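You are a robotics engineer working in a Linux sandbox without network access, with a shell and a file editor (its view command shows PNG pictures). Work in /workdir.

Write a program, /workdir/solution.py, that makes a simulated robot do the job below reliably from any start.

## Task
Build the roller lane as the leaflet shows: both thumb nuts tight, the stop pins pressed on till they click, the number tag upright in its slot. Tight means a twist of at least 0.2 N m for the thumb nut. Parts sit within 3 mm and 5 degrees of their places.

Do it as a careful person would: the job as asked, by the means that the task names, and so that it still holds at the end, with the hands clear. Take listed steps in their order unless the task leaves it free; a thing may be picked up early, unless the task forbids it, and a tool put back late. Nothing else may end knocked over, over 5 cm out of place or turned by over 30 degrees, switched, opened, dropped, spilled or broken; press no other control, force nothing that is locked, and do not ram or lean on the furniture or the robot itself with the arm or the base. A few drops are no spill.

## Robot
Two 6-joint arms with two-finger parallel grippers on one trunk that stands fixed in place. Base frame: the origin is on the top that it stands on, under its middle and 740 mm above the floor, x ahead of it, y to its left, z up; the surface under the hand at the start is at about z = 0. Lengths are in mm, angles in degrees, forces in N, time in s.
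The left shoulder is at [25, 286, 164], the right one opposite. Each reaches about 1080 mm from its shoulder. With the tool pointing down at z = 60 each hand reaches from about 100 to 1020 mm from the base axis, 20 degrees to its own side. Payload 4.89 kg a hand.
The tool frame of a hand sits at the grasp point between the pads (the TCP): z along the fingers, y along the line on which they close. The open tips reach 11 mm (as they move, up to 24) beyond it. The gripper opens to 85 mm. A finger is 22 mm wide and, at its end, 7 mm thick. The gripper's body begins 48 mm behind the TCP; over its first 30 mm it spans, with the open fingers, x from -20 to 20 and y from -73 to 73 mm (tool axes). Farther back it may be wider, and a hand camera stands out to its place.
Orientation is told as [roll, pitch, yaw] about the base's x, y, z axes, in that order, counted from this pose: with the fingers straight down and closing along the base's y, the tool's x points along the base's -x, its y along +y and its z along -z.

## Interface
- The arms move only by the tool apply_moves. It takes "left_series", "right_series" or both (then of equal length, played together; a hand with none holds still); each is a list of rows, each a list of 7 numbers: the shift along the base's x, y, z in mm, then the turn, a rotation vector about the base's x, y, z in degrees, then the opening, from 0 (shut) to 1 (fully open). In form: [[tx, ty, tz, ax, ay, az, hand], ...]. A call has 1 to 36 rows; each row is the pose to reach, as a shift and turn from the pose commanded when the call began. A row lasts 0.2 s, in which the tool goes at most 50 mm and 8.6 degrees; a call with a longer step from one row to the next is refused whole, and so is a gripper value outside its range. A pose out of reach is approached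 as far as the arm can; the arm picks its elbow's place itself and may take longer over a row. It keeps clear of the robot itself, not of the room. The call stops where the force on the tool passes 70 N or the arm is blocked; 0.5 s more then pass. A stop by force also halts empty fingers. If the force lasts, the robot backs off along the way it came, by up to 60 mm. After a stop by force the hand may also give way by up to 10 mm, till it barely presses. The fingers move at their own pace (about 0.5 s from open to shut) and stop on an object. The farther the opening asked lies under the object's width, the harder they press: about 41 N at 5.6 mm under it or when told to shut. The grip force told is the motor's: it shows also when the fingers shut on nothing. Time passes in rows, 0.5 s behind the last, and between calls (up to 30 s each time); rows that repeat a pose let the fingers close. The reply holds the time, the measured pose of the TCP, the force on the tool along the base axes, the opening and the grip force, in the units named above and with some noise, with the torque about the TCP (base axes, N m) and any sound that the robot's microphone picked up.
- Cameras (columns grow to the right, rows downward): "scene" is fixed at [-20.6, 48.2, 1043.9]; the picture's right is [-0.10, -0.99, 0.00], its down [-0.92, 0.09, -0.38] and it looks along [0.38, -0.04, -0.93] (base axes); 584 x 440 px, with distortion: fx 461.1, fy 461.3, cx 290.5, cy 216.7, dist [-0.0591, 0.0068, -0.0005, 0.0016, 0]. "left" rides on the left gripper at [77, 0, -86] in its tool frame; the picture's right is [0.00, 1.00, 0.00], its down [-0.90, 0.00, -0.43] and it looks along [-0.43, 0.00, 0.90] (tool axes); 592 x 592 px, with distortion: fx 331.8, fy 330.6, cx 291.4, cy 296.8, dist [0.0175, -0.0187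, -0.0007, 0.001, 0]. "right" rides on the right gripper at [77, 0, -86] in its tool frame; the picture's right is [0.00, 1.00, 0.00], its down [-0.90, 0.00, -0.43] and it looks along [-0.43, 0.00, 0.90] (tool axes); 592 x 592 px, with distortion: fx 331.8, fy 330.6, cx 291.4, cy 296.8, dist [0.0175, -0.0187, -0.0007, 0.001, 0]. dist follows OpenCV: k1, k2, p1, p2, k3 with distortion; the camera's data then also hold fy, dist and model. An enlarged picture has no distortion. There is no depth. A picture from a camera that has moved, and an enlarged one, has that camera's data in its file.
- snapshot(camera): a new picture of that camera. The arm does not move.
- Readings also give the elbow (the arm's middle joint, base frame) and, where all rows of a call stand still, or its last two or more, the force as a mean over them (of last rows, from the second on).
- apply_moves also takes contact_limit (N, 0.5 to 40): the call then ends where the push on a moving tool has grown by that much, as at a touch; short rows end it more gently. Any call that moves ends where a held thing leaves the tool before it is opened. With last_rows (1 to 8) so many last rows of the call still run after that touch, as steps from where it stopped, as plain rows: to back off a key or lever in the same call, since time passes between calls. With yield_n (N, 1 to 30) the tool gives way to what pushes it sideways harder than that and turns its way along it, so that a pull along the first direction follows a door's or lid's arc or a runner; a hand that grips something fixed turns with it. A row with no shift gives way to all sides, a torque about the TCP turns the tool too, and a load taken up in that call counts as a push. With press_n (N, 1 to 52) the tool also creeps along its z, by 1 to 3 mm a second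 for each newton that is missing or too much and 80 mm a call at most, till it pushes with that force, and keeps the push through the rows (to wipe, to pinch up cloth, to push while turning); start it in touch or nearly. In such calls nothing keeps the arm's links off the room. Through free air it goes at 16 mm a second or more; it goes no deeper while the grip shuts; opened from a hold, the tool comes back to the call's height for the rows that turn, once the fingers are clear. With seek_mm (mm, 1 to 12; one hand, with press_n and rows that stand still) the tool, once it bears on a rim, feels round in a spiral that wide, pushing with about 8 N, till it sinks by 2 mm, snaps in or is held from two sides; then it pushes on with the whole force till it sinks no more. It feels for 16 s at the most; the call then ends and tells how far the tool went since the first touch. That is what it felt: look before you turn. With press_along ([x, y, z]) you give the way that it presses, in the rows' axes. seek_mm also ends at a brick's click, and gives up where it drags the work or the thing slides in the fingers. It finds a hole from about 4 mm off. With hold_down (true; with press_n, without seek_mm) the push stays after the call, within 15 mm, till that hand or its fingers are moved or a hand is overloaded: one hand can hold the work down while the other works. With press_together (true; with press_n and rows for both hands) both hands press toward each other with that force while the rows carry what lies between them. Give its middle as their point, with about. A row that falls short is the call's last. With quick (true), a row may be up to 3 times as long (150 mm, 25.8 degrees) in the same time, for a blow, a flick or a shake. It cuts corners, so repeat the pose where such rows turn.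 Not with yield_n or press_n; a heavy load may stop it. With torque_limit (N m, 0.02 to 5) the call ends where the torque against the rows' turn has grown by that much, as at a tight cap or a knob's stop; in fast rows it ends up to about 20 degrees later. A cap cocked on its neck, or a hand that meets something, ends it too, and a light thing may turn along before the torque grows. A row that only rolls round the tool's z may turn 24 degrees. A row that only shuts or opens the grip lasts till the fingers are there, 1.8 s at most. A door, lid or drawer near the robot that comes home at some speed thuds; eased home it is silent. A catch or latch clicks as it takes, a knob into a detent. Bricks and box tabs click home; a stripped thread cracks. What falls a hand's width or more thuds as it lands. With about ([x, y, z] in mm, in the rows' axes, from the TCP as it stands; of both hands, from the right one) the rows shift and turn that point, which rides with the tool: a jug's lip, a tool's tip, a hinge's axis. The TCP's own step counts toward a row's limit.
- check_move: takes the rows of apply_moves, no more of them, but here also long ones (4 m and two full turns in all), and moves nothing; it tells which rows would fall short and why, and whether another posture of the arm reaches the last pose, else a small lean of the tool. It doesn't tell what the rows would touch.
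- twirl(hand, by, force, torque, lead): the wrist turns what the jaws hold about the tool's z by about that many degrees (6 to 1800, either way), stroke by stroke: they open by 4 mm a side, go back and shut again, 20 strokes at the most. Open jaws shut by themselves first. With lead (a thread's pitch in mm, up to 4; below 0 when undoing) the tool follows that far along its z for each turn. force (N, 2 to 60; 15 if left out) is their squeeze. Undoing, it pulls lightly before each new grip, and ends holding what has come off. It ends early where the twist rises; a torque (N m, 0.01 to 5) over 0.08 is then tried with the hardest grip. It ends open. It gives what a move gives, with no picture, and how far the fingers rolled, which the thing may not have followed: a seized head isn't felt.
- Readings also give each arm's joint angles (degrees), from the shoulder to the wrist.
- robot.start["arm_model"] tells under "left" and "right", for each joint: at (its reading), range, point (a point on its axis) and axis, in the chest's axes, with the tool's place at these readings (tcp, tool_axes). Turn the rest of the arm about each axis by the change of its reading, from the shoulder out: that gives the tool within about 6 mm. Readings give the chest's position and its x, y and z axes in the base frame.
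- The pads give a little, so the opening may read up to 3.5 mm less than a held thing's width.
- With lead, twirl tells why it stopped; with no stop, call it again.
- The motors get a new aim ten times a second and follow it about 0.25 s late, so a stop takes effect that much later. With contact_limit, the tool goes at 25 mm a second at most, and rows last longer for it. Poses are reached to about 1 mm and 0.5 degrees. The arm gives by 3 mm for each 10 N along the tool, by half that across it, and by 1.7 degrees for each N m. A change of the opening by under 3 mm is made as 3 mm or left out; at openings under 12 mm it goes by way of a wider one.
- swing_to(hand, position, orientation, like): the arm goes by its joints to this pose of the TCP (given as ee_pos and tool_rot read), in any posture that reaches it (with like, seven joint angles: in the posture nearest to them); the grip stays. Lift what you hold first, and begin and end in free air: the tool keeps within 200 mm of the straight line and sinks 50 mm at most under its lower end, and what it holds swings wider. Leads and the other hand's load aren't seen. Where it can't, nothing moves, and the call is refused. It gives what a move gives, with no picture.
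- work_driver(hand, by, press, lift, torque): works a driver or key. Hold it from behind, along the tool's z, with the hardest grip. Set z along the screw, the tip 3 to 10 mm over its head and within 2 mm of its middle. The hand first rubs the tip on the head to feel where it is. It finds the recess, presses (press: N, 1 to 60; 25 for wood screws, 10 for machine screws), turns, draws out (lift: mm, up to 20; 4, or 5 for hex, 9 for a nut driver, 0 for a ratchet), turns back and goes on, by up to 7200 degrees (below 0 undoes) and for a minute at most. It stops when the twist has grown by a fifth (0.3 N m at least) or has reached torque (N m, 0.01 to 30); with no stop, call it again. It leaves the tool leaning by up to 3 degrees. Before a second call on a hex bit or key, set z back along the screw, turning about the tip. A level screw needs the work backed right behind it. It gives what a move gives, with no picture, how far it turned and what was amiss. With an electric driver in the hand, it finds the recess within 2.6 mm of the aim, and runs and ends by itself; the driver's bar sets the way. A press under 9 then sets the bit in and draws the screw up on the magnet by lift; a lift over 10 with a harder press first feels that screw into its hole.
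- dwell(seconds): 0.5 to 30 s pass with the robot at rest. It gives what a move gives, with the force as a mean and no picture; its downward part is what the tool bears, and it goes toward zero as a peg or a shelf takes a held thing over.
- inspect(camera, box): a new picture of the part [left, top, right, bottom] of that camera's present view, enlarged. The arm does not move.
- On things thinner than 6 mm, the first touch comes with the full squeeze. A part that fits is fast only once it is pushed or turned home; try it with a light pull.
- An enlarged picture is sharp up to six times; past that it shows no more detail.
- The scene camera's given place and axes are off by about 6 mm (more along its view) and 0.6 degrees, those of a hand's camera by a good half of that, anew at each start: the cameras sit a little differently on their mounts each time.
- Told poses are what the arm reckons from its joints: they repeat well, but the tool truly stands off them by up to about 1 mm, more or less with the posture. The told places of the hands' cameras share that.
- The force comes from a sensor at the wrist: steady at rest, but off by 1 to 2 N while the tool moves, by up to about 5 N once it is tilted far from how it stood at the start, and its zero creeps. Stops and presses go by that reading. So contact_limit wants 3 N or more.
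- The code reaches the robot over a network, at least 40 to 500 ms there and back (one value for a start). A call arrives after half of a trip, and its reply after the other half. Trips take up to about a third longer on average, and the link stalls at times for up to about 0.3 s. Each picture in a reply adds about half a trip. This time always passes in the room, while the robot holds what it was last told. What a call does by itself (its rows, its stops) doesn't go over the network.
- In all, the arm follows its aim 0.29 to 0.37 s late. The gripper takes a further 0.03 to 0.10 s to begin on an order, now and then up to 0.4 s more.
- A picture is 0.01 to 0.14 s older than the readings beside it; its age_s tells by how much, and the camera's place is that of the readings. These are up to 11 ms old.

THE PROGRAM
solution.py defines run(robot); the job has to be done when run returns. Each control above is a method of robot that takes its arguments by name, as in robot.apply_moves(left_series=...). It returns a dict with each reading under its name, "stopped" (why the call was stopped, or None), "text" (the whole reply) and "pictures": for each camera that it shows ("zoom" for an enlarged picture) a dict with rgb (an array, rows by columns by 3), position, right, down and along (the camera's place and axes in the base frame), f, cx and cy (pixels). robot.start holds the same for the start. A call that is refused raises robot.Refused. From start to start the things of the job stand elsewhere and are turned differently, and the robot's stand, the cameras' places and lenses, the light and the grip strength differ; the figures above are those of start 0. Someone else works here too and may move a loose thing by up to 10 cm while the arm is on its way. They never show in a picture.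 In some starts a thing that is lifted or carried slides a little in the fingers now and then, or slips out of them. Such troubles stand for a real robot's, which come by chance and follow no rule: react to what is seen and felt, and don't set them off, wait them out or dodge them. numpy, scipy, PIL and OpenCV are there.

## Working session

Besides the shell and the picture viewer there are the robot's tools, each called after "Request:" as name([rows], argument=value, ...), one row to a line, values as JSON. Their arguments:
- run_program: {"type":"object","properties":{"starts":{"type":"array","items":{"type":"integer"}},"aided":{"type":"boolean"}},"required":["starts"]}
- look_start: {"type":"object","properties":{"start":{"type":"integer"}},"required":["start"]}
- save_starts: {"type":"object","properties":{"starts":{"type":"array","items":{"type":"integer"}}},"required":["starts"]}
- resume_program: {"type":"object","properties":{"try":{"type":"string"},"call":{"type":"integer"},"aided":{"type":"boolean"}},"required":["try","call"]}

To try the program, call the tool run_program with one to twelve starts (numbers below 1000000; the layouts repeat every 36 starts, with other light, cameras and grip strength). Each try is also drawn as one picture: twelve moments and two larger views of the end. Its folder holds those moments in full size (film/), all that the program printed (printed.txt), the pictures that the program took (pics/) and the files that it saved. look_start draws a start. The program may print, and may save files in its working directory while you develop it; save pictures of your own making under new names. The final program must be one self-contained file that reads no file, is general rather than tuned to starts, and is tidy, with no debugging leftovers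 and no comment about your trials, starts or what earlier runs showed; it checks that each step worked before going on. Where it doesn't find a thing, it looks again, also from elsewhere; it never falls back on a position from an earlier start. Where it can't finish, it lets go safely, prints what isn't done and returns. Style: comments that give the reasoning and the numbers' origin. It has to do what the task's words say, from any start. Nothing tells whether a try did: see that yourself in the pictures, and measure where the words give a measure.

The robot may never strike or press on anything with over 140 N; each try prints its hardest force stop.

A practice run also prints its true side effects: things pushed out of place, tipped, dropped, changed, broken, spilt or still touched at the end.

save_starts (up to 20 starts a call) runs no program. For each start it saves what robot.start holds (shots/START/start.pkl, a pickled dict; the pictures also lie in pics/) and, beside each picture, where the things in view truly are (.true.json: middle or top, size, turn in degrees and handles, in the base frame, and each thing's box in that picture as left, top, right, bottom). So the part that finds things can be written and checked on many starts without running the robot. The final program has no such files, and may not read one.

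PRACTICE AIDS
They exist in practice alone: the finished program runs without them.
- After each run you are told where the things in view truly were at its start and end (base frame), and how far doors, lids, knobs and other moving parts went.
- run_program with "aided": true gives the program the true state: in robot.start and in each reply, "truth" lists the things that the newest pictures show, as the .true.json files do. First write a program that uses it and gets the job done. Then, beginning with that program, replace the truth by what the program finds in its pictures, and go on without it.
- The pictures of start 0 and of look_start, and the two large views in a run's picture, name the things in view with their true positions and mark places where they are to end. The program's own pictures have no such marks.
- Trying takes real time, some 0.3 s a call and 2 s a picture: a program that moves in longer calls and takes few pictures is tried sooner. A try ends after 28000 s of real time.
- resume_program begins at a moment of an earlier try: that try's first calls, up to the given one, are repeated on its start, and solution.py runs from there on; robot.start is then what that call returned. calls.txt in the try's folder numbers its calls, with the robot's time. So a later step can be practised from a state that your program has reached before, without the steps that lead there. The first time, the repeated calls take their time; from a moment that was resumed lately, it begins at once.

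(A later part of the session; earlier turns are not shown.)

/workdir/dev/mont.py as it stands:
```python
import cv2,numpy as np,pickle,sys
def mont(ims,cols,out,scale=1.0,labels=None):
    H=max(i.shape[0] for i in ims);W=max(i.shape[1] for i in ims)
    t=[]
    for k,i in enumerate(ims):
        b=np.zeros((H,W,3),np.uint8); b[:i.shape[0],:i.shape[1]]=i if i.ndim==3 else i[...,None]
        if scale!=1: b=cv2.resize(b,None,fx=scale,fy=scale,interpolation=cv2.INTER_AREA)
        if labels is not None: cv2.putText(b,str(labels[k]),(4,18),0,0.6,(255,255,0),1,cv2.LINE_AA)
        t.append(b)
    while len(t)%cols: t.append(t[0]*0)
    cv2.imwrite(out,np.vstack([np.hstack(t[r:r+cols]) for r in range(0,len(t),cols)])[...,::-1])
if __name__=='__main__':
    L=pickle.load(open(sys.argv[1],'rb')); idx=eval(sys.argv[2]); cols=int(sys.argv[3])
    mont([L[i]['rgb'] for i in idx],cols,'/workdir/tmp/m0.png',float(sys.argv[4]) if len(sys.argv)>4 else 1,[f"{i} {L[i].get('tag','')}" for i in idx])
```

```bash
cd /workdir && cat src/f_room.py src/g_plan.py
```

```text
# ----------------------------------------------------------------------------------------------
# The room: what the arms keep clear of, and routes between postures.
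# ----------------------------------------------------------------------------------------------

CELL = 5.0
GRID_X, GRID_Y = np.arange(-200, 900, CELL), np.arange(-1000, 900, CELL)
GRID = np.stack(np.meshgrid(GRID_X, GRID_Y, [0.0], indexing="ij"), -1)[:, :, 0]
LEVELS = np.r_[30:130:10, 150, 175, 200, 240, 280]  # a leaflet is 265 high


def cells(points):
    """The indices of the grid's cells under these points."""
    return tuple(np.clip(np.round((points[..., k] - line[0]) / CELL).astype(int), 0, len(line) - 1)
                 for k, line in enumerate((GRID_X, GRID_Y)))


class Room:
    def __init__(self, arms):
        self.arms = arms
        self.things = []  # the kit's things that have been found
        self.wall = 630.0  # until it is seen: no nearer than the leaflet's stand
        self.table = np.zeros(GRID.shape[:2], bool)  # the cells that lie on it
        self.set_heights(np.full(GRID.shape[:2], LEVELS[-1]))

    def set_heights(self, heights):
        """Keep, for each level, how far each cell is from foreign things that reach that level."""
        self.heights = heights
        lower = np.r_[0, LEVELS[:-1]]
        apart = [cv2.distanceTransform((heights <= h).astype(np.uint8), cv2.DIST_L2, 5) for h in lower]
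        self.clutter = np.clip(np.stack(apart, -1) - 0.5, 0, 200) * CELL

    def map_out(self, views):
        """Whatever is neither bare mat nor part of the kit is in the way."""
        def disc(mm):
            return cv2.getStructuringElement(cv2.MORPH_ELLIPSE, (round(mm / CELL),) * 2)

        def opened(mask, kernel):
            return cv2.morphologyEx(mask.astype(np.uint8), cv2.MORPH_OPEN, kernel) > 0

        mat = opened(np.max([view.lookup(("mat",), GRID)[0] for view in views], 0) > 0.6, disc(15))
        self.wall = GRID_X[mat.sum(1) > 10].max()  # the table's far edge
        table = np.zeros(mat.shape, np.uint8)
        cv2.fillConvexPoly(table, cv2.convexHull(cv2.findNonZero(mat.astype(np.uint8))), 1)
        self.table = table > 0
        # Just beyond the table's near and right edges there is air.
        air = (table == 0) & (cv2.dilate(table, disc(405)) > 0) & (GRID[..., :2] < 0).any(-1)
        free = mat | air | (norm(GRID) < 75)
        for arm in self.arms:
            free |= norm(GRID[..., :2] - arm.shoulder[:2]) < 105
        for thing in self.things:  # with the strip that it hides or shades
            free |= thing.covers(GRID, 6 + 0.5 * thing.shape.high[2])
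        # Slim things lie low. Broad ones, and what no view shows, may be as high as a leaflet.
        taken = cv2.medianBlur((~free).astype(np.uint8), 3)
        heights = np.where(opened(taken, disc(55)), LEVELS[-1], 30 * cv2.dilate(taken, disc(15)))
        # Only leaflets reach back that far from a straight front, and they lean back by 25 degrees.
        depth = np.zeros(mat.shape)
        for i in range(1, len(depth)):
            depth[i] = (depth[i - 1] + CELL) * taken[i]
        leaflets = opened(taken, np.ones((round(175 / CELL), 1), np.uint8)) & (GRID[..., 0] > self.wall - 260)
        self.set_heights(np.where(leaflets, np.minimum(heights, depth / np.tan(np.radians(25))), heights))
        for arm in self.arms:
            self.choose_parking(arm)

    def choose_parking(self, arm):
        """Turn the idle arm back only as far as its shoulder, 100 mm over the table, sweeps freely."""
        for bearing in np.arange(arm.parked[0], FARTHEST_BACK - 1, -5):
            q = np.r_[bearing, FOLDED, 0]
            a, b, radius = arm.links(q)[1][1]
            if self.from_clutter(np.linspace(a[0], b[0], 3)[1:]).min() < radius + 20:
                break
            arm.parked = q

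    def from_clutter(self, points):
        """Distance of points from the wall and from foreign things."""
        over = np.maximum(points[:, 2:] - LEVELS, 0).astype(np.float32)
        return np.minimum(np.sqrt((self.clutter[cells(points)] ** 2 + over ** 2).min(1)), self.wall - points[:, 0])

    def bare(self, without):
        """For each cell, how far the bare table reaches around it."""
        free = self.table & (self.heights == 0) & (norm(GRID) > 75)
        for thing in self.things:
            if thing is not without:
                free &= ~thing.covers(GRID)
        return cv2.distanceTransform(free.astype(np.uint8), cv2.DIST_L2, 5) * CELL

    def from_things(self, points, without=()):
        """Distance of points from the table, the post's bracket and the kit."""
        best = points[:, 2].copy()
        low = np.flatnonzero(best < 200)
        without = [*without, *(arm.thing for arm in self.arms)]
        solids = [(BRACKET, np.eye(4))] + [(t.shape, t.at) for t in self.things if t not in without]
        for shape, T in solids:
            local = apply(inv(T), points[low])
            near = ((local > shape.low - 65) & (local < shape.high + 65)).all(1)
            if near.any():
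                best[low[near]] = np.minimum(best[low[near]], shape.distance(local[near]))
        return best

    def clearance(self, arm, q, opening, load=NO_LOAD, without=(), other_parked=True):
        """For each posture, the mm to spare toward the robot itself, the kit, and foreign things.

        The robot ends its rows up to 30 mm short of the arm's own links (42 for the wrist), 25 mm
        short of the other arm and 15 mm short of the post, so these margins are taken off."""
        tools, rods = arm.links(q)
        balls = np.vstack([hand_balls(opening), load])
        hand = np.einsum("nij,kj->nki", tools[:, :3, :3], balls[:, :3]) + tools[:, None, :3, 3]

        def beads(some):
            return (np.concatenate([np.linspace(a, b, 6, axis=1) for a, b, _ in some], 1),
                    np.repeat([r for _, _, r in some], 6))

        def spare(points, sizes, others, margin):
            return np.min([(rod_distance(points, np.reshape(a, (-1, 1, 3)), np.reshape(b, (-1, 1, 3)))
                            - sizes).min(1) - r for a, b, r in others], 0) - margin

        other = next(a for a in self.arms if a is not arm)
        far_tool, far_rods = other.links(other.parked if other_parked else other.q)
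        far_rods.append((apply(far_tool[0], (0, 0, -200)), apply(far_tool[0], (0, 0, -50)), 100))
        links, wrists, held = beads(rods[2:]), beads(rods[5:]), (hand, balls[:, 3])
        body = np.min([spare(*held, rods[:3], 30), spare(*wrists, rods[:3], 42), spare(*held, rods[4:5], 15),
                       spare(*held, POST, 15), spare(*links, POST, 25),
                       spare(*held, far_rods, 25), spare(*links, far_rods, 30)], 0)
        points, sizes = np.concatenate([hand, wrists[0]], 1), np.r_[balls[:, 3], wrists[1]]
        distances = self.from_things(points.reshape(-1, 3), without), self.from_clutter(points.reshape(-1, 3))
        return np.stack([body] + [(d.reshape(len(tools), -1) - sizes).min(1) for d in distances], -1)

    def route(self, arm, goal):
        """Postures that lead to the goal posture through free air, or None."""
        def spare(q):
            return self.clearance(arm, q, arm.asked, arm.load, other_parked=False)

        ends = np.array([arm.q, goal])
        at_ends = spare(ends)

        def free(way):
            for step in (12, 2):
                q = sweep([arm.q, *way], step)
                # These margins cover the corners that the arm cuts. Ends that are nearer to something
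                # have to be left at once: by 1 mm more for each degree on the way.
                apart = np.abs(q[:, None] - ends).max(-1)[..., None]
                if (spare(q) < np.minimum((8, 25, 25), (at_ends - 3 + apart * (0.3, 1, 1)).min(1))).any():
                    return False
            return True

        def ways():
            yield [goal]
            tools = arm.links(ends)[0]
            for height in (40, 100, 180, 260, 340):
                top = min(tools[:, 2, 3]) + height
                lifted = arm.joints([raised(T, max(top - T[2, 3], 0)) for T in tools])
                lifted = [q for q in lifted if not np.isnan(q).any()]
                yield [*lifted, goal]
                # Turning the hand before, or after, the way across keeps a long load off the post.
                yield from ([*lifted[:1], np.r_[np.mean(ends[:, :5], 0), q[5]], *lifted[1:], goal] for q in ends)
            folded = [np.r_[q[0], FOLDED, q[5]] for q in ends]
            yield from ([folded[0], goal], [folded[1], goal], [*folded, goal])
            random = np.random.default_rng(0)
            for _ in range(300):
                via = np.linspace(*ends, 4)[1:3] + random.normal(0, (20, 15, 20, 20, 15, 30)) - (0, 10, 10, 20, 0, 0)
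                yield [*np.clip(via, JOINT_LOW, JOINT_HIGH), goal]

        return next((way for way in ways() if free(way)), None)


# ----------------------------------------------------------------------------------------------
# Choosing an arm and a grip.
# ----------------------------------------------------------------------------------------------

TILTS = (0, 10, -10, 20, -20, 30, -30, 40, -40)  # about the closing line, to reach beside the robot's own links
CRUISE = 80.0  # a carried thing's underside passes 14 mm over the studs, the highest part of the kit
# Least clearance toward the robot, the kit and foreign things. The first and last may be below
# zero, since the robot's margins are mostly smaller than allowed for and the map errs to safety.
LEAST = np.array([-15, 0, -10])
HALF_FINGER = 11.0


class Grip:
    """A way to hold a kind of thing; `tool` is the tool's pose in the thing's own axes."""

    def __init__(self, kind, tips, axes, cost=0.0):
        self.kind, self.cost = kind, cost
        self.width = kind.shape.extent(axes[:, 1])
        self.opening = self.width + kind.slack
        self.tool = pose(tips - tip_depth(self.width) * axes[:, 2], axes)

    def load(self):
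        """Balls in tool axes along the held thing."""
        low, high = self.kind.shape.low, self.kind.shape.high
        radius = min((high - low)[::2]) / 2
        ys = np.linspace(low[1] + radius, high[1] - radius, int((high[1] - low[1]) / 20) + 1)
        return np.c_[apply(inv(self.tool), [(0, y, low[2] + radius) for y in ys]), np.full(len(ys), radius)]


def grips(kind, before, after):
    """Grips, the best first, that take a thing from one way of resting to another."""
    ups, found = (before[2, :3], after[2, :3]), []
    if before is after is kind.rests[0]:
        for tilt, (spin, slide, rise) in itertools.product(TILTS, [(0, 0, 0), *kind.others]):
            height = max(kind.tips + rise, kind.floor + HALF_FINGER * abs(np.sin(np.radians(tilt))))
            cost = abs(tilt) / 10 + abs(slide) / 30 + rise / 4 + spin / 45
            found.append(Grip(kind, (0, slide, height), tool_axes(90 + spin, tilt), cost))
        return sorted(found, key=lambda grip: grip.cost)
    # A fallen thing is turned about the closing line, by a hand that leans half that far at either end.
    closing = EX if abs(ups[0][2]) > 0.9 else unit(np.cross(ups[0], EZ))
    for lean, side in itertools.product((0, 8, -8), SIDES):
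        along = rot(lean * closing) @ -unit(sum(ups))
        axes = np.c_[np.cross(side * closing, along), side * closing, along]
        tips = kind.shape.middle + 7 * along
        for up in ups:
            floor = kind.floor if up[2] > 0.99 else kind.shape.lowest(up) + 1
            tips = tips + up * max(floor + HALF_FINGER * abs(axes[:, 0] @ up) - tips @ up, 0)
        if kind.shape.extent(closing) + kind.slack < WIDEST:
            found.append(Grip(kind, tips, axes, abs(lean) / 8))
    return found


def lift_for(kind, at):
    return max(CRUISE - at[2, 3] - kind.shape.lowest(at[2, :3]), 25)


@dataclass
class Plan:
    cost: float
    arm: Arm
    thing: Thing
    grip: Grip
    start: np.ndarray  # the thing's pose where it lies, turned as the grip needs it
    end: np.ndarray  # and where it is to go
    stroke: float = 0.0  # how far the hand can turn a nut from there
    final: bool = True  # else it only goes to another spot on the table


class Planner:
    def __init__(self, room):
        self.room = room
        self.barred = []  # (arm, tool pose) that didn't work out

    def costs(self, arm, thing, places, grip):
        """What it costs to come down on the thing at each of these poses; infinite if the hand can't."""
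        heights = np.linspace(0, lift_for(thing.kind, places[0]), 4)
        q = arm.joints([raised(P @ grip.tool, h) for P in places for h in heights]).reshape(len(places), -1, 6)
        cost = np.full(len(places), np.inf)
        reached = np.ptp(q, axis=1).max(1) < 60
        for by, T in self.barred:
            if by is arm:
                reached &= [np.hypot(*gap(P @ grip.tool, T)) > 7 for P in places]
        if reached.any():
            spare = self.room.clearance(arm, q[reached].reshape(-1, 6), grip.opening, without=[thing])
            spare = spare.reshape(-1, len(heights), 3).min(1)
            cramped = np.maximum((20, 6, 8) - spare, 0) @ (1 / 8, 1 / 2, 1 / 4) + abs(q[reached, 0, 5]) / 400
            cost[reached] = np.where((spare > LEAST).all(1), cramped, np.inf)
        return cost

    def best_turn(self, arm, thing, at, grip):
        """Of the poses that are the same to the thing, the cheapest for this grip: (cost, pose)."""
        places = [at @ turn(z=angle) for angle in (thing.kind.turns if abs(at[2, 2]) > 0.9 else [0])]
        cost = self.costs(arm, thing, places, grip)
        return cost.min(), places[cost.argmin()]

    def best_stroke(self, arm, nut, at, grip):
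        """Where the hand turns a nut clockwise most freely: (cost, first pose, degrees)."""
        step, longest = 7.5, 18
        places = [at @ turn(z=-step * k) for k in range(round(360 / step) + longest)]
        cost = self.costs(arm, nut, places, grip)
        wrist = arm.joints([P @ grip.tool for P in places])[:, 5]
        cost[1:][abs(np.diff(wrist)) > 180] = np.inf  # the wrist can't pass its end
        best, k, n = min((cost[k:k + n + 1].max() + 3 * (longest / n - 1), k, n)
                         for n in range(4, longest + 1) for k in range(len(places) - longest))
        return best, places[k], n * step

    def direct(self, thing, at, target, arms):
        """The cheapest way to take the thing from `at` to the target in one grip, or None.

        arms: {arm: what using it costs}."""
        kind, best = thing.kind, None
        upright, rest = kind.rests[0], kind.rest_of(at)
        if rest is not upright and kind is not TAG:  # only a tag can't be stood on the table first
            return None
        for grip in grips(kind, rest, upright)[:1 if kind is NUT else None]:
            for arm, extra in arms.items():
                if best and best.cost <= grip.cost + extra:
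                    continue
                first, start = self.best_turn(arm, thing, at, grip)
                if first < np.inf:
                    second, *end = (self.best_stroke if kind is NUT else self.best_turn)(arm, thing, target, grip)
                    cost = first + second + grip.cost + extra
                    if cost < (best.cost if best else np.inf):
                        best = Plan(cost, arm, thing, grip, start, *end)
        return best

    def spots(self, arm, thing, grip, rest):
        """Poses on the bare table at which this arm can lay the thing down, the best first."""
        bare, shape = self.room.bare(thing), thing.shape
        outline = np.array([(x, y, z) for x in (shape.low[0], shape.high[0]) for z in (shape.low[2], shape.high[2])
                            for y in np.linspace(shape.low[1], shape.high[1], 9)])
        middles = GRID[::8, ::8][(bare[::8, ::8] > 25) & (GRID[::8, ::8, 0] > 100)]
        # Room around it counts most, then nearness to the line on which both arms work best.
        extras = abs(middles[:, 0] - 400) / 150 + abs(middles[:, 1]) / 300 + norm(middles - thing.middle) / 400
        found = []
        for middle, extra in zip(middles, extras):
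            places = [flat(*middle, yaw) @ rest for yaw in range(0, 360, 30)]
            free = np.array([bare[cells(apply(P, outline))].min() for P in places])
            cramped = np.where(free > 15, np.maximum(70 - free, 0) / 15, np.inf)
            found.append((extra + cramped.min(), places, extra + cramped))
        best = []
        for _, places, cost in sorted(found, key=lambda spot: spot[0])[:60]:
            cost = cost + self.costs(arm, thing, places, grip)
            if cost.min() < np.inf:
                best.append((cost.min(), places[cost.argmin()]))
        return [place for _, place in sorted(best, key=lambda spot: spot[0])]

    def takes(self, thing, at, arms, turning):
        """(cost, arm, grip, start, next rest) for all ways to take the thing up and, if wanted,
        turn it toward upright by a quarter turn at most."""
        kind = thing.kind
        before = after = kind.rest_of(at)
        if turning:
            after = kind.rests[0] if before[2, 2] > -0.5 else kind.rest_of(turn(*ON_SIDE))
        found = []
        for grip, (arm, extra) in itertools.product(grips(kind, before, after), arms.items()):
            cost, start = self.best_turn(arm, thing, at, grip)
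            if cost < np.inf:
                found.append((cost + grip.cost + extra, arm, grip, start, after))
        return sorted(found, key=lambda way: way[0])

    def by_table(self, thing, target, arms):
        """A move to a spot on the table from which the thing can go on, or None."""
        def leads_on(at):
            if thing.kind is TAG or at[2, 2] > 0.9:
                return self.direct(thing, at, target, arms)
            return self.takes(thing, at, arms, True)

        for turning in (False,) if thing.kind is TAG else (True, False):
            for cost, arm, grip, start, rest in self.takes(thing, thing.at, arms, turning)[:4]:
                end = next((P for P in self.spots(arm, thing, grip, rest)[:12] if leads_on(P)), None)
                if end is not None:
                    return Plan(cost, arm, thing, grip, start, end, final=False)
        return None

    def plan(self, things, target, arms):
        """The next move that brings one of these things to the target, or nearer to it."""
        plans = [plan for plan in (self.direct(thing, thing.at, target, arms) for thing in things) if plan]
        plans = plans or [plan for plan in (self.by_table(thing, target, arms) for thing in things) if plan]
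        if not plans:
            raise Trouble("no grip reaches both the part and its place")
        return min(plans, key=lambda plan: plan.cost)
```

```bash
cd /workdir && cat src/h_eyes.py src/i_find.py src/k_job.py
```

```text
# ----------------------------------------------------------------------------------------------
# Finding and measuring things with the hands' cameras.
# ----------------------------------------------------------------------------------------------

# Overviews from 500 mm up, as the camera's x and y and the tool's yaw and pitch. Each shows the
# half of the table below it that the gripper doesn't hide; the second set fills in from other sides.
OVERVIEWS = [{"left": [(330, -100, -90, 25), (330, 200, -90, 25), (410, 330, 0, 22), (380, 250, 90, 25)],
              "right": [(340, -400, -90, 25), (340, -330, 90, 25), (330, 30, 90, 25)]},
             {"left": [(450, 100, 0, 22), (300, 100, 180, 22), (330, 380, -90, 25)],
              "right": [(410, -330, 0, 22), (450, -100, 0, 22), (300, -330, 180, 22)]}]


EDGES_FIT = 0.35  # of a part that is there, half or more of the edges fit; of an empty place, a quarter


def level_at(thing, T):
    """Axes at the middle of a thing at pose T: upright, and along its own x or y, whichever lies flatter."""
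    return flat(*apply(T, thing.shape.middle), yaw_of(T if abs(T[2, 0]) < 0.7 else T @ turn(z=90)))


class Eyes:
    def __init__(self, robot):
        self.robot = robot
        self.arms = [Arm(robot, "left"), Arm(robot, "right")]
        self.room = Room(self.arms)
        self.things = self.room.things
        self.frame = None
        self.arm = self.arms[1]  # the one at work; the other is parked

    def travel(self, arm, goal):
        """Through free air to a tool pose or a posture."""
        q = goal if goal.ndim == 1 else arm.joints(goal)[0]
        way = None if np.isnan(q).any() else self.room.route(arm, q)
        if way is None:
            raise Trouble(f"no free way for the {arm.name} arm")
        if not arm.swing(way):
            raise Trouble(f"the {arm.name} arm didn't arrive ({arm.stopped or 'a row fell short'})")

    def park(self, arm):
        if np.abs(arm.q - arm.parked)[:5].max() > 3:
            self.travel(arm, np.r_[arm.parked[:5], arm.q[5]])

    def switch_to(self, arm):
        self.park(next(a for a in self.arms if a is not arm))
        self.arm = arm

    def look(self, arm):
        picture = self.robot.snapshot(camera=arm.name)["pictures"][arm.name]
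        blockers = [(hand_shape(arm.opening), arm.at)]
        blockers += [rod_shape(*rod) for rod in POST + [rod for a in self.arms for rod in a.links(a.q)[1]]]
        return View(picture, arm.mount_error, arm.table, blockers, arm.mat, self.things)

    def overviews(self, places):
        views = []
        for arm in self.arms:
            self.switch_to(arm)
            own = []
            for x, y, yaw, pitch in places[arm.name]:
                axes = tool_axes(yaw, pitch)
                try:
                    self.travel(arm, pose((x, y, 500) - axes @ arm.camera[:3, 3], axes))
                except Trouble:
                    continue
                own.append(self.look(arm))
            if own and arm.mat is None:
                arm.mat = mat_colour(own)
            for view in own:
                view.mat = arm.mat
            views += own
        return views

    def survey(self):
        for arm in self.arms:
            arm.go(raised(arm.at, max(440 - arm.at[2, 3], 0)), opening=0)
        views = []
        for places in OVERVIEWS:
            views += self.overviews(places)
            missing = self.find_kit(views)
            if not missing:
                self.room.map_out(views)
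                return
        raise Trouble("not found: " + ", ".join(missing))

    def find_kit(self, views):
        """Find all things of the kit in overviews; returns the names of those that aren't there."""
        self.things.clear()

        def patches(kind, near, radius, count, least):
            found = spot(views, kind.colour, kind.size, kind.level, near, radius, self.things)
            return [flat(x, y, 0, yaw) for score, x, y, yaw in itertools.islice(found, count) if score > least]

        def best_fit(shape, guesses):
            T, _ = max((search(views, shape, T, (12, 12, 0, 0, 0, 3), (3, 3, 1, 1, 1, 1)) for T in guesses),
                       key=lambda found: found[1])
            return fit(views, shape, T, (5, 5, 0, 0, 0, 2), (4, 3, 2))[0]

        middle = np.array([300.0, -200.0])  # of the part of the table that both arms share
        trays = patches(ROLLER_TRAY, middle, 700, 1, 0.6)
        if not trays:
            return [ROLLER_TRAY.name]
        tray = Thing(ROLLER_TRAY, best_fit(TRAY, trays))
        self.things.append(tray)
        # The frame's origin lies 27.5 mm off its middle, and it may point either way.
        frames = [T @ turn(z=angle) @ shift(27.5) for T in patches(LANE, middle, 700, 3, 0.4) for angle in (0, 180)]
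        if not frames:
            return [LANE.name]
        self.frame = Thing(LANE, best_fit(FRAME, frames))
        self.things.append(self.frame)
        missing = []
        for kind, count in ((HOLDER, 1), (READER, 1), (RAIL, 2), (BAR, 1), (NUT, 2), (PIN, 2)):
            found = patches(kind, self.frame.at[:3, 3], 650, count, 0.35)
            self.things += [Thing(kind, T) for T in found]
            missing += [kind.name] * (count - len(found))
        if not missing:
            self.fill(next(t for t in self.things if t.kind is HOLDER), [(TAG, shift(0, 0, HOLDER.holds))])
            slots = [shift(x, 0, ROLLER_TRAY.holds) for x in TRAY_SLOTS]
            darkest = np.argmax([share(views, "black", BRAKE.shape, tray.at @ slot) for slot in slots])
            self.fill(tray, [(BRAKE if k == darkest else ROLLER, slot) for k, slot in enumerate(slots)])
        return missing

    def fill(self, carrier, contents):
        for kind, place in contents:
            self.things.append(Thing(kind, carrier.at @ place))
            self.things[-1].carrier = carrier

    def shift_with_contents(self, carrier, T):
        for thing in self.things:
            if thing.carrier is carrier:
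                thing.at = T @ inv(carrier.at) @ thing.at
        carrier.at = T

    def around(self, arm, target, distance, count):
        """Postures, turned far from each other, that show the target well clear of the fingers."""
        sight = arm.camera[:3, :3] @ unit(np.array([0, -0.3, 1]))  # a third of the way up from the middle
        axes = np.array([tool_axes(yaw, pitch) for pitch in (-10, 10, 30) for yaw in range(0, 360, 15)])
        postures = arm.joints([pose(target - Q @ (arm.camera[:3, 3] + distance * sight), Q) for Q in axes])
        free = np.flatnonzero(~np.isnan(postures).any(1))
        if len(free):
            free = free[(self.room.clearance(arm, postures[free], arm.asked, arm.load) > (12, 30, 30)).all(1)]
        postures, axes = postures[free], axes[free].reshape(-1, 9)
        chosen = [np.argmin(norm(postures - arm.q))] if len(free) else []
        while len(chosen) < min(count, len(free)):
            chosen.append(np.argmax(np.min([norm(axes - axes[k]) for k in chosen], 0)))
        return sorted(postures[chosen], key=lambda q: q[5])

    def look_around(self, target, distance, count):
        """Pictures of the target from different sides, from farther off where the room is tight."""
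        for farther in (0, 60, 120):
            postures = self.around(self.arm, target, distance + farther, count)
            if len(postures) == count:
                break
        views = []
        for q in postures:
            try:
                self.travel(self.arm, q)
            except Trouble:
                continue
            views.append(self.look(self.arm))
        return views

    def calibrate(self):
        """The camera sits some mm off its told place. That shifts the frame differently in pictures
        from different sides, so five of them give both the camera's true place and the frame's."""
        views, matches = [], []
        for view in self.look_around(apply(self.frame.at, (-30, 0, 30)), 270, 5):
            view = view.among_things(but=self.frame)
            T, _ = search([view], FRAME, self.frame.at, (15, 15, 20, 0, 0, 2), (3, 3, 4, 1, 1, 1))
            T, quality = fit([view], FRAME, T, (4, 4, 6, 0.5, 0.5, 1), (3, 2, 1.2, 0.8))
            if quality > EDGES_FIT:
                views.append(view)
                matches.append(view.match(FRAME, T, 1.0))
        if len(views) < 3:
            self.frame.lost = True
            raise Trouble("the frame isn't where it was")

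        def misses(values):
            for view in views:
                view.at = view.told @ nudge(values[:6])
            return np.concatenate([v.misses(m, self.frame.at @ nudge(values[6:])) for v, m in zip(views, matches)])

        values = np.zeros(12)
        for reach in (30, 10, 3, 2, 1.5, 1):
            weights = np.concatenate([m[3] for m in matches])
            values = settle(misses, weights, values, (4, 4, 8, 0.5, 0.5, 0.5, 8, 8, 1, 0.15, 0.15, 2), reach / 3)
            misses(values)
            if reach < 10:
                matches = [view.match(FRAME, self.frame.at @ nudge(values[6:]), reach / 2) for view in views]
        T = self.frame.at @ nudge(values[6:])
        self.arm.calibrate(nudge(values[:6]), T[2, 3])
        self.shift_with_contents(self.frame, flat(*T[:2, 3], 0, yaw_of(T)))

    def measure(self, view, thing, T, span, spin):
        """The pose of a thing that rests near T, by its edges, and the share of them that fit."""
        spin = 0 if thing.kind.round and abs(T[2, 2]) > 0.9 else spin
        views = [view.among_things(but=thing)]
        guesses = T, search(views, thing.shape, T, (span, span, 0, 0, 0, spin), np.ones(6), level_at(thing, T))[0]
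        return max((fit(views, thing.shape, G, (2, 2, 0.5, 0, 0, spin / 2), about=level_at(thing, G)) for G in guesses),
                   key=lambda found: found[1])

    def recognise(self, view, thing, T, span, spin):
        """Take the thing to rest near T if both its edges and its colour are there."""
        T, quality = self.measure(view, thing, T, span, spin)
        colour = share([view.among_things(but=thing)], thing.kind.colour, thing.shape, T)
        if quality < EDGES_FIT or (colour < 0.4 and not thing.kind.holds):
            return False
        self.shift_with_contents(thing, T)
        return True

    def locate(self, view, thing):
        """Find a thing in one picture: where it was, or else by its colour within the 100 mm by
        which someone may have moved it."""
        kind = thing.kind
        if thing.carrier:
            return self.locate(view, thing.carrier) and self.recognise(view, thing, thing.at, 5, 2)
        if self.recognise(view, thing, thing.at, 12, 6):
            return True
        taken = [t for t in self.things if thing not in (t, t.carrier)]
        found = spot([view], kind.colour, kind.size, kind.level, thing.middle, 130, taken)
        return any(self.recognise(view, thing, flat(x, y, 0, yaw) @ kind.rests[0], 6, 6)
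                   for _, x, y, yaw in itertools.islice(found, 3))

    def locate_frame(self, view):
        T, quality = self.measure(view, self.frame, flat(*self.frame.at[:2, 3], 0, yaw_of(self.frame.at)), 4, 1)
        if quality < EDGES_FIT:
            self.frame.lost = True
            raise Trouble("the frame isn't where it was")
        self.shift_with_contents(self.frame, T)

    def in_hand(self, view, thing):
        """Measure the held thing. It mostly sits as it lay, give or take some mm along its length;
        only a clearly better fit shows that it has slid down or swivelled between the pads."""
        arm, shape = self.arm, thing.shape
        T = arm.at @ arm.held
        pads = arm.at @ shift(z=tip_depth(arm.opening) - 7)
        lengthwise = pose(pads[:3, 3], np.c_[unit(np.cross(pads[:3, 1], EZ)), pads[:3, 1], EZ])
        lengthwise[:3, 2] = np.cross(lengthwise[:3, 0], lengthwise[:3, 1])
        best = (T, -1.0)
        for spans, step, spread in (((6, 0, 0, 0, 0, 0), 0.5, (1, 1, 0.3, 0.1, 0.3, 0.3)),
                                    ((8, 0, 8, 0, 14, 0), 1, (1.5, 1, 1.5, 0.1, 2, 0.3)),
                                    ((shape.high[1], 0, 0, 0, 0, 0), 1, (1, 1, 1, 0.1, 1, 0.3))):
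            G, _ = search([view], shape, T, spans, np.full(6, step), lengthwise)
            found = fit([view], shape, G, spread, about=lengthwise)
            if found[1] > best[1] + 0.1:
                best = found
        if best[1] < EDGES_FIT:
            raise Trouble("it doesn't show in the fingers as it should")
        thing.at = best[0]
        arm.held = inv(arm.at) @ thing.at


class Finder(Eyes):
    def find(self, thing):
        """Look for a lost thing where it was last, and then all over the table."""
        if self.examine(thing, thing.middle):
            return
        for places in OVERVIEWS:
            views = self.overviews(places)
            if any(self.examine(thing, place) for place in self.sightings(views, thing, thing.middle, 800)[:4]):
                return
        raise Trouble(f"the {thing.kind.name} isn't to be seen")

    def sightings(self, views, thing, near, radius):
        return []

    def examine(self, thing, place):
        views = self.look_around(place * (1, 1, 0) + 20 * EZ, 260, 3)
        return any(self.locate(view, thing) for view in views)


# ----------------------------------------------------------------------------------------------
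# The job.
# ----------------------------------------------------------------------------------------------

ATTEMPTS = 10  # moves for one part; standing up a nut that lies on its top takes two of them
TOUCH = 5.0  # N; the force reading is off by up to 2 N while the tool moves
SEATED = 3.0  # mm; a part that rests on a rim instead stands 6 mm or more proud
ON_STUD = 9.5  # mm; a nut takes the thread 7.5 mm over its seat, and the stud's tip is 12 mm over it
THREAD = 1.0  # mm a turn (M6)
TIGHT, TIGHT_ENOUGH = 0.3, 0.24  # N m; 0.2 is asked for, and a weak grip slips at about 0.3


class Job(Finder):
    def __init__(self, robot):
        super().__init__(robot)
        self.planner = Planner(self.room)

    def choose(self, kind, place):
        """A plan for the step, with its arm ready. Changing arms costs some time, a first use more."""
        things = [t for t in self.things if t.kind is kind and not t.placed]
        while True:
            arms = {arm: 0 if arm is self.arm else 1.5 if arm.calibrated else 3 for arm in self.arms}
            plan = self.planner.plan(things, self.frame.at @ place, arms)
            self.switch_to(plan.arm)
            if plan.arm.calibrated:
                return plan
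            self.calibrate()

    def reach(self, T, height):
        """Bring the hand over this tool pose; one that it can't get over isn't planned again."""
        try:
            if gap(self.arm.at, raised(T, height))[0] > 30 or not self.arm.go(raised(T, height)):
                self.travel(self.arm, raised(T, height))
        except Trouble:
            if not self.arm.thing or self.holding():
                self.planner.barred.append((self.arm, T))
            raise

    def lower(self, T, start, beyond):
        """From so far over this tool pose, down till the hand touches something or is so far beyond
        it. Returns how far above the pose it has stopped."""
        arm = self.arm
        if arm.approach(raised(T, start)):
            arm.go(raised(arm.aim, -start - beyond), step=2, contact_limit=TOUCH)
        return arm.at[2, 3] - T[2, 3]

    def holding(self):
        return abs(self.arm.opening - self.arm.grip.width + 0.5) < 3.3  # the pads give by up to 3.5 mm

    def pick(self, plan):
        arm, thing, grip, kind = plan.arm, plan.thing, plan.grip, plan.thing.kind
        lift = lift_for(kind, plan.start)
        arm.asked = grip.opening
        self.reach(plan.start @ grip.tool, lift)
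        thing.at = plan.start
        if not self.locate(self.look(arm), thing):
            thing.lost = True
            raise Trouble("it isn't where it was")
        if np.hypot(*gap(plan.start, thing.at)) > 18:
            raise Trouble("it has been moved")
        T = thing.at @ grip.tool
        self.reach(T, lift)
        if self.lower(T, kind.shape.extent(thing.at[2, :3]) + 3, 0) > 2:
            self.planner.barred.append((arm, T))
            arm.go(raised(arm.aim, lift))
            raise Trouble("the fingers didn't get down beside it")
        arm.set_opening(0)
        arm.thing, arm.grip, arm.held = thing, grip, inv(arm.at) @ thing.at
        arm.held[1, 3] -= apply(arm.held, thing.shape.middle)[1]  # the fingers centre it
        thing.carrier = None
        if not self.holding():
            opening, thing.lost = arm.opening, True
            self.let_go(lift)
            raise Trouble(f"the fingers shut to {opening:.0f} mm")
        arm.go(raised(T, lift), step=20)

    def let_go(self, lift):
        arm = self.arm
        arm.thing.at = arm.at @ arm.held
        arm.set_opening(arm.grip.opening)
        arm.thing = None
        arm.go(raised(arm.aim, lift), step=20)

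    def hover(self, end):
        """Carry the held thing over this pose, and measure how it sits in the fingers now."""
        arm = self.arm
        self.reach(end @ inv(arm.held), lift_for(arm.thing.kind, end) + 15)
        if not self.holding():
            raise Trouble("it slipped out of the fingers")
        view = self.look(arm)
        self.in_hand(view, arm.thing)
        return view

    def set_down(self, end):
        """Lay the held thing on the table."""
        arm, lift = self.arm, lift_for(self.arm.thing.kind, end)
        self.reach(end @ inv(arm.held), lift)
        try:
            self.hover(end)
        except Trouble:
            if not self.holding():
                raise
        T = end @ inv(arm.held)
        self.reach(T, lift)
        self.lower(T, 25, 5)
        self.let_go(lift)

    def insert(self, plan, place):
        """Lower the held part into its place. Returns the tool pose at which it is right home."""
        arm, kind = plan.arm, plan.thing.kind
        seated = {NUT: ON_STUD, PIN: PIN.entry / 2}.get(kind, SEATED)
        # One picture gives both the part and its place, so the camera's errors mostly cancel. What
        # is left of them lies along the part's length, so further tries go a little to either side.
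        for aside in (0, 0, 1.3, -1.3):
            self.locate_frame(self.hover(self.frame.at @ place))
            T = self.frame.at @ place @ shift(y=aside) @ inv(arm.held)
            self.reach(T, lift_for(kind, plan.end) + 15)
            proud = self.lower(T, kind.entry + 3, 4)
            if kind.round and seated < proud < kind.entry + 2:  # on the tip of its stud or post
                arm.send([arm.aim] * 3, press_n=8, seek_mm=3, press_along=[0, 0, -1])
                proud = arm.at[2, 3] - T[2, 3]
            if proud < seated and self.holding():
                return raised(arm.aim, -proud)
            arm.go(raised(arm.aim, lift_for(kind, plan.end) + 15 - proud), step=20)
        self.planner.barred.append((arm, T))
        raise Trouble(f"it stops {proud:.0f} mm above its place")

    def press_on(self):
        """Push the held pin down till it clicks; push fits take 24 N at the most."""
        arm = self.arm
        for force in (28, 40):
            arm.send([arm.aim] * 15, press_n=force, press_along=[0, 0, -1])
            if arm.heard:
                return True
        return False

    def screw_on(self, stroke):
        """Run the held nut down, stroke by stroke, and tighten it. Returns the twist reached."""
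        arm = self.arm
        first, axis = arm.aim, pose((arm.at @ arm.held)[:3, 3])
        turned, twist, at_seat, slips = 0.0, 0.0, False, 0

        def rolled(angle):
            return raised(axis @ turn(z=-angle) @ inv(axis) @ first, -THREAD * (turned + angle) / 360)

        while turned < 11 * 360 and slips < 3:  # the stud is good for 7.5 turns
            begin, zero = arm.at, arm.torque[2]
            if at_seat:
                # The twist rises over some 20 degrees. A stop by torque would twist the nut back,
                # so it is read at rest, between small steps.
                arm.set_opening(0)
                for angle in np.arange(3, min(stroke, 60), 3):
                    arm.send([rolled(angle)] * 3)
                    twist = max(twist, arm.torque[2] - zero)
                    if twist > TIGHT:
                        break
                if twist > TIGHT_ENOUGH:
                    break
                at_seat = twist > 0.1
                slips += at_seat
            else:
                arm.send([arm.aim] + [rolled(angle) for angle in np.arange(7.5, stroke + 1, 7.5)], 0, torque_limit=0.1)
                at_seat = "torque" in arm.stopped
            turned += max(wrap(yaw_of(begin) - yaw_of(arm.at)), 10) * (twist < 0.1)
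            arm.follow([arm.aim] + straight(arm.aim, rolled(0)), arm.grip.opening)
        return twist, turned / 360

    def put(self, plan, place):
        arm, thing, kind = plan.arm, plan.thing, plan.thing.kind
        place = place @ inv(self.frame.at @ place) @ plan.end  # turned as the grip needs it
        place[:3, 3] = (inv(self.frame.at) @ plan.end)[:3, 3]
        self.insert(plan, place)
        fast = True
        if kind is NUT:
            twist, turns = self.screw_on(plan.stroke)
            fast = twist > TIGHT_ENOUGH
        elif kind is PIN:
            fast = self.press_on()
        self.let_go(lift_for(kind, plan.end) + 15)
        view = self.look(arm)
        self.locate_frame(view)
        T, quality = self.measure(view, thing, self.frame.at @ place, 5, 3)
        thing.at, thing.placed, thing.carrier = self.frame.at @ place, True, self.frame

    def regroup(self):
        """After a mishap: empty the hand, and find what isn't where it was."""
        arm = self.arm
        if arm.thing and not self.holding():
            arm.thing.at, arm.thing.lost, arm.thing = arm.at @ arm.held, True, None
        if arm.thing:
            kind = arm.thing.kind
            spots = self.planner.spots(arm, arm.thing, arm.grip, kind.rest_of(arm.at @ arm.held))
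            self.set_down(spots[0])
        for thing in self.things:
            if thing.lost:
                self.find(thing)
                thing.lost = False

    def step(self, kind, place):
        for _ in range(ATTEMPTS):
            try:
                self.regroup()
                plan = self.choose(kind, place)
                self.pick(plan)
                if plan.final:
                    return self.put(plan, place)
                self.set_down(plan.end)
            except Trouble as trouble:
                print(f"{kind.name}: {trouble}")
                if "seen" in str(trouble):
                    break
        raise Trouble("gave up")


def run(robot):
    job = Job(robot)
    job.survey()
    for kind, place in STEPS:
        job.step(kind, place)
    for arm in job.arms:
        job.park(arm)
```

```bash
cd /workdir && cat dev/tail.py dev/hooks.py dev/lib.py dev/ov.py dev/t6.py; ls runs | tail -30; cat runs/021_start1/printed.txt | tail -40
```

```text
# ---- development only ----
import pickle, time, os, traceback
_LOG=[]; _T0=time.process_time(); _TR={}
np.set_printoptions(precision=2,suppress=True,linewidth=200)
def _say(*a):
    open('notes.txt','a').write(' '.join(str(round(float(x),2)) if isinstance(x,(float,np.floating)) else str(x) for x in a)+'\n')
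class _Rb:
    def __init__(s,r): s._r=r; s.start=r.start; s.n=0; s.clock=0; s.last=None
    def __getattr__(s,k):
        f=getattr(s._r,k)
        if not callable(f): return f
        if k=='Refused': return f
        def g(**kw):
            r=f(**kw); s.n+=1; s.last=r; s.clock=r.get('clock',s.clock)
            if r.get('stopped') and k=='apply_moves' and 'changed by as much' not in r['stopped']: _say('   STOP call',s.n,r['stopped'][:90],r['left_ee_pos' if 'left_series' in kw else 'right_ee_pos'])
            if r.get('heard'): _say('   HEARD call',s.n,r['heard'])
            return r
        return g
def _note(self,*a,**k): _say('  [%d %.0fs]'%(self.robot.n,self.robot.clock),*a,*[f'{x}={np.round(v,2) if isinstance(v,(float,np.ndarray,np.floating)) else v}' for x,v in k.items()])
_look=Eyes.look
def look(self,arm,*a,**k):
    v=_look(self,arm,*a,**k); r=self.robot.last
    p=dict(r['pictures'][arm.name]); p.update(hand=arm.name,tool=arm.at,q=[x.q for x in self.arms],opening=arm.opening,truth=r.get('truth'),mount=arm.mount_error,mat=arm.mat,table0=arm.table,
        things=[(t.kind.name,t.at.copy(),t.placed) for t in self.things],lost=[k for k,t in enumerate(self.things) if t.lost],held=[k for k,t in enumerate(self.things) if t is arm.thing],n=self.robot.n,fits=[],tag=traceback.extract_stack()[-2].name)
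    v.log=p; p['i']=len(_LOG); _LOG.append(p); return v
Eyes.look=look
_SH={id(k.shape):k.name for k in (LANE,ROLLER_TRAY,HOLDER,READER,ROLLER,RAIL,NUT,BAR,PIN,TAG)}
_fit=fit
def fit(views,shape,T,*a,**k):
    R,q=_fit(views,shape,T,*a,**k)
    if len(views)==1:
        v=views[0]; v.log['fits'].append((_SH.get(id(shape)),R,q,v.visible_edges(shape,R)[1]))
    return R,q
def _wrap(cls,name,show):
    f=getattr(cls,name)
    def g(self,*a,**k):
        try: r=f(self,*a,**k)
        except Trouble as e: _note(self,name,'TROUBLE',e); raise
        try: o=show(self,r,*a,**k)
        except Exception as e: o=('show failed',repr(e))
        if o is not None: _note(self,name,*o)
        return r
    setattr(cls,name,g)
def _six(T): return np.r_[T[:3,3],rotvec(T)]
def _err(name,T,shape):
    tr=[t for t in (_LOG[-1]['truth'] or []) if t['name'].endswith(name.split()[-1])]
    c=apply(T,(shape.low+shape.high)/2)
    if not tr: return ''
    t=min(tr,key=lambda t:norm(c-t['centre'])); return 'err %s'%(c-t['centre']).round(1)
def _fits(v,n=3): return [round(f[2],2) for f in v.log['fits'][-n:]]
_wrap(Eyes,'survey',lambda s,r:([int(a.parked[0]) for a in s.arms],s.room.wall,'cpu %.0f'%(time.process_time()-_T0)))
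_wrap(Eyes,'calibrate',lambda s,r:(s.arm.name,_six(s.arm.mount_error),s.arm.table,_err('frame',s.frame.at,FRAME),[round(p['fits'][-1][2],2) for p in _LOG[-5:]]))
_wrap(Eyes,'locate',lambda s,r,v,t:('#%d'%v.log['i'],r,t.kind.name,_fits(v),_err(t.kind.name,t.at,t.shape)))
_wrap(Eyes,'locate_frame',lambda s,r,v:(_fits(v,2),s.frame.at[:3,3],yaw_of(s.frame.at)))
_wrap(Eyes,'in_hand',lambda s,r,v,t:('#%d'%v.log['i'],_fits(v),_six(s.arm.grip.tool@s.arm.held),_err(t.kind.name,t.at,t.shape)))
_wrap(Finder,'find',lambda s,r,t:(t.kind.name,t.middle,t.at[2,:3],_err(t.kind.name,t.at,t.shape)))
_wrap(Job,'choose',lambda s,r,kind,place:('=====',kind.name,r.arm.name,'cost',r.cost,'tilt',round(angle_between((r.start@r.grip.tool)[:3,2],-EZ)),r.stroke or '','' if r.final else 'TABLE %s'%r.end[:3,3]))
_wrap(Job,'lower',lambda s,r,T,*a:('proud',r,'off',(s.arm.at-T)[:2,3],'deg',gap(s.arm.at,T)[1],'touch' if s.arm.stopped else '',s.arm.heard))
_wrap(Job,'pick',lambda s,r,plan:('opening',plan.arm.opening,'grip',s.robot.last[plan.arm.name+'_gripper_force']))
_wrap(Job,'insert',lambda s,r,*a:(s.arm.at[2,3]-r[2,3],))
_wrap(Job,'press_on',lambda s,r:(r,s.arm.heard,s.arm.force))
_wrap(Job,'screw_on',lambda s,r,*a:r)
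_wrap(Job,'set_down',lambda s,r,end:(end[:3,3],))
_wrap(Job,'put',lambda s,r,plan,place:('#%d'%_LOG[-1]['i'],[(round(f[2],2),_six(inv(plan.thing.at)@f[1])[[0,1,2,5]].round(1)) for f in _LOG[-1]['fits'][-2:]],_err(plan.thing.kind.name,plan.thing.at,plan.thing.shape)))
_run=run
def run(robot):
    try: _run(_Rb(robot))
    except Exception: _say(traceback.format_exc()); print(traceback.format_exc().strip().split('\n')[-1])
    finally:
        _say('cpu',time.process_time()-_T0)
        for p in _LOG: p['rgb']=cv2.imencode('.jpg',p['rgb'],[cv2.IMWRITE_JPEG_QUALITY,98,cv2.IMWRITE_JPEG_SAMPLING_FACTOR,cv2.IMWRITE_JPEG_SAMPLING_FACTOR_444])[1]
        pickle.dump(_LOG,open('log.pkl','wb'))
import pickle,sys,time,glob,json,os
for f in sorted(glob.glob('/workdir/src/[a-y]_*.py')): exec(compile(open(f).read(),f,'exec'))
sys.path.insert(0,'/workdir/dev')
from mont import mont
class Fake:
    def __init__(s,n): s.start=pickle.load(open(f'/workdir/shots/{n}/start.pkl','rb'))
def truth_of(s):
    """all true things of a layout, merged from the saved shots and aided surveys"""
    out=[]
    def add(ts):
        for t in ts:
            if not any(o['name']==t['name'] and norm(np.array(o['centre'])-t['centre'])<6 for o in out): out.append(t)
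    for f in glob.glob(f'/workdir/shots/{s%36}/pics/*.true.json'): add(json.load(open(f))['things'])
    for f in glob.glob(f'/workdir/runs/01[2-3]_start{s}/log.pkl'):
        for p in pickle.load(open(f,'rb')): add(p['truth'] or [])
    return out
def survey_views(s,run='012'):
    rb=Fake(s%36); L,R=Arm(rb,'left'),Arm(rb,'right')
    log=pickle.load(open(f'/workdir/runs/{run}_start{s}/log.pkl','rb')); V=[]
    for p in log:
        rods=POST+L.links(p['q'][0])[1]+R.links(p['q'][1])[1]
        v=View(p,blockers=[(hand_shape(p['opening']),p['tool'])]+[rod_shape(*r) for r in rods]); v.hand=p['hand']; V.append(v)
    for h in('left','right'):
        m=mat_colour([v for v in V if v.hand==h])
        for v in V:
            if v.hand==h: v.mat=m
    return V
def paint(v):
    c=v.colours(); v.lookup('mat',np.zeros((1,1,3)))
    pal={'mat':(0,120,0),'black':(60,0,60),'white':(255,255,255),'yellow':(255,255,0),'orange':(255,140,0),'red':(255,0,0),'blue':(0,0,255)}
    im=sum(c[k][...,None]*np.array(p) for k,p in pal.items())+np.clip(1-sum(c[k] for k in pal),0,1)[...,None]*128
    return np.where(v._clear[...,None]>.5,np.clip(im,0,255),v.rgb).astype(np.uint8)
def true_room(s):
    rb=Fake(s%36); room=Room([Arm(rb,'left'),Arm(rb,'right')]); T=truth_of(s)
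    K={k.name:k for k in (READER,BRAKE,ROLLER,RAIL,NUT,BAR,PIN,TAG)}
    h=np.zeros(GRID.shape[:2]); room.wall=730
    for t in T:
        c=t['centre']; n=t['name']
        if n=='lane frame': room.frame=Thing(LANE,flat(c[0],c[1],0,t['yaw'])@shift(27.5)); room.things.append(room.frame)
        elif n=='leaflet':
            l=apply(inv(flat(c[0],c[1],0,t['yaw']+90)),GRID); h=np.where((abs(l[...,1])<215)&(l[...,0]>-101),np.minimum(280,(l[...,0]+101)*2.14),0); room.wall=c[0]+125
        elif n in K:
            k=K[n]; z={BRAKE:23.5,ROLLER:23.5,TAG:6}.get(k,0)
            room.things.append(Thing(k,flat(c[0],c[1],z,t['yaw']+(90 if k in(RAIL,TAG) else 0))))
            if k is TAG: room.things.append(Thing(HOLDER,flat(c[0],c[1],0,t['yaw']+90)))
    rs=[t for t in room.things if t.kind in(BRAKE,ROLLER)]
    if len(rs)==6: room.things.append(Thing(ROLLER_TRAY,flat(*np.mean([t.at[:2,3] for t in rs],0),0,yaw_of(rs[0].at))))
    room.set_heights(h); room.table=(GRID[...,0]>-60)&(GRID[...,0]<room.wall)&(abs(GRID[...,1])<620)
    for a in room.arms: a.parked=np.r_[-165,FOLDED,0]
    return room
KINDS={k.name:k for k in (LANE,ROLLER_TRAY,HOLDER,READER,BRAKE,ROLLER,RAIL,NUT,BAR,PIN,TAG)}
def _six(T): return np.r_[T[:3,3],rotvec(T)]
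np.set_printoptions(precision=2,suppress=True,linewidth=200)
def load_log(run):
    L=pickle.load(open(f'/workdir/runs/{run}/log.pkl','rb'))
    for p in L: p['rgb']=cv2.imdecode(p['rgb'],1)
    return L
_A=[Arm(Fake(0),'left'),Arm(Fake(0),'right')]
def view_of(p,without=(),mount=None):
    rods=POST+_A[0].links(p['q'][0])[1]+_A[1].links(p['q'][1])[1]
    v=View(p,p['mount'] if mount is None else mount,p.get('table0',0.0),[(hand_shape(p['opening']),p['tool'])]+[rod_shape(*r) for r in rods],p['mat'])
    v.things=[Thing(KINDS[n],T) for n,T,_ in p['things']]
    return v
# python3 dev/ov.py run "[idx]" cols scale [crop x0,y0,x1,y1] [raw]
import sys,pickle,cv2,numpy as np
sys.path.insert(0,'/workdir/dev')
from mont import mont
L=pickle.load(open(f'/workdir/runs/{sys.argv[1]}/log.pkl','rb')); idx=eval(sys.argv[2]); cols=int(sys.argv[3]); sc=float(sys.argv[4])
crop=eval(sys.argv[5]) if len(sys.argv)>5 else (0,0,592,592); raw=len(sys.argv)>6
ims=[]
for i in idx:
    p=L[i]; im=cv2.imdecode(p['rgb'],1)[crop[1]:crop[3],crop[0]:crop[2]]
    im=(np.clip(im/np.percentile(im,99.5),0,1)**0.75*255).astype(np.uint8)
    im=cv2.resize(im,None,fx=sc,fy=sc,interpolation=cv2.INTER_CUBIC if sc>1 else cv2.INTER_AREA)
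    last={f[0]:f for f in p['fits']}
    for k,f in enumerate(() if raw else last.values()):
        for u in (f[3]-crop[:2]+.5)*sc-.5: cv2.circle(im,tuple(int(x) for x in (u*16).round()),12,(255,0,0) if f[0]=='frame' else (255,0,255),-1,cv2.LINE_8,4)
    ims.append(im)
mont(ims,cols,'/workdir/tmp/m0.png',1,[f"{i} {L[i]['tag']} "+' '.join('%.2f'%f[2] for f in L[i]['fits']) for i in idx])
exec(open('/workdir/dev/lib.py').read())
for s in eval(sys.argv[1]):
    room=true_room(s); P=Planner(room); out=[]; t0=time.time(); last=room.arms[0]
    for kind,goal in STEPS:
        G=room.frame.at@goal; c=[t for t in room.things if t.kind is kind and not t.placed]
        if not c: out.append(kind.name.split()[-1][:3]+'?'); continue
        for _ in range(3):
            try: p=P.plan(c,G,{a:0 if a is last else 1.5 for a in room.arms})
            except Trouble: out.append('!'+kind.name.split()[-1]); th=c[0]; break
            th=p.thing; tilt=round(angle_between(p.grip.tool[:3,2],-EZ)); last=p.arm
            out.append(p.arm.name[0].upper()+(str(tilt) if tilt else '')+('s' if p.grip.cost>tilt/10+.1 else '')+('(%.0f)'%p.cost if p.cost>7 else '')+('[%d]'%p.stroke if 0<p.stroke<135 else '')+('' if p.final else '>table'))
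            if p.final: break
            th.at=p.end
        th.at=G; th.placed=True
    print(s,' '.join(out),'%.0fs'%(time.time()-t0),flush=True)
012_start2
012_start3
012_start32
012_start4
012_start5
012_start8
012_start9
013_start7
014_start0
015_start1
015_start2
015_start3
015_start4
015_start5
015_start6
015_start7
015_start8
016_start1
016_start2
016_start3
016_start4
016_start5
016_start6
017_start1
018_start1
019_start1
020_start1
020_start2
021_start1
022_start1
number tag: it stops 14 mm above its place
```

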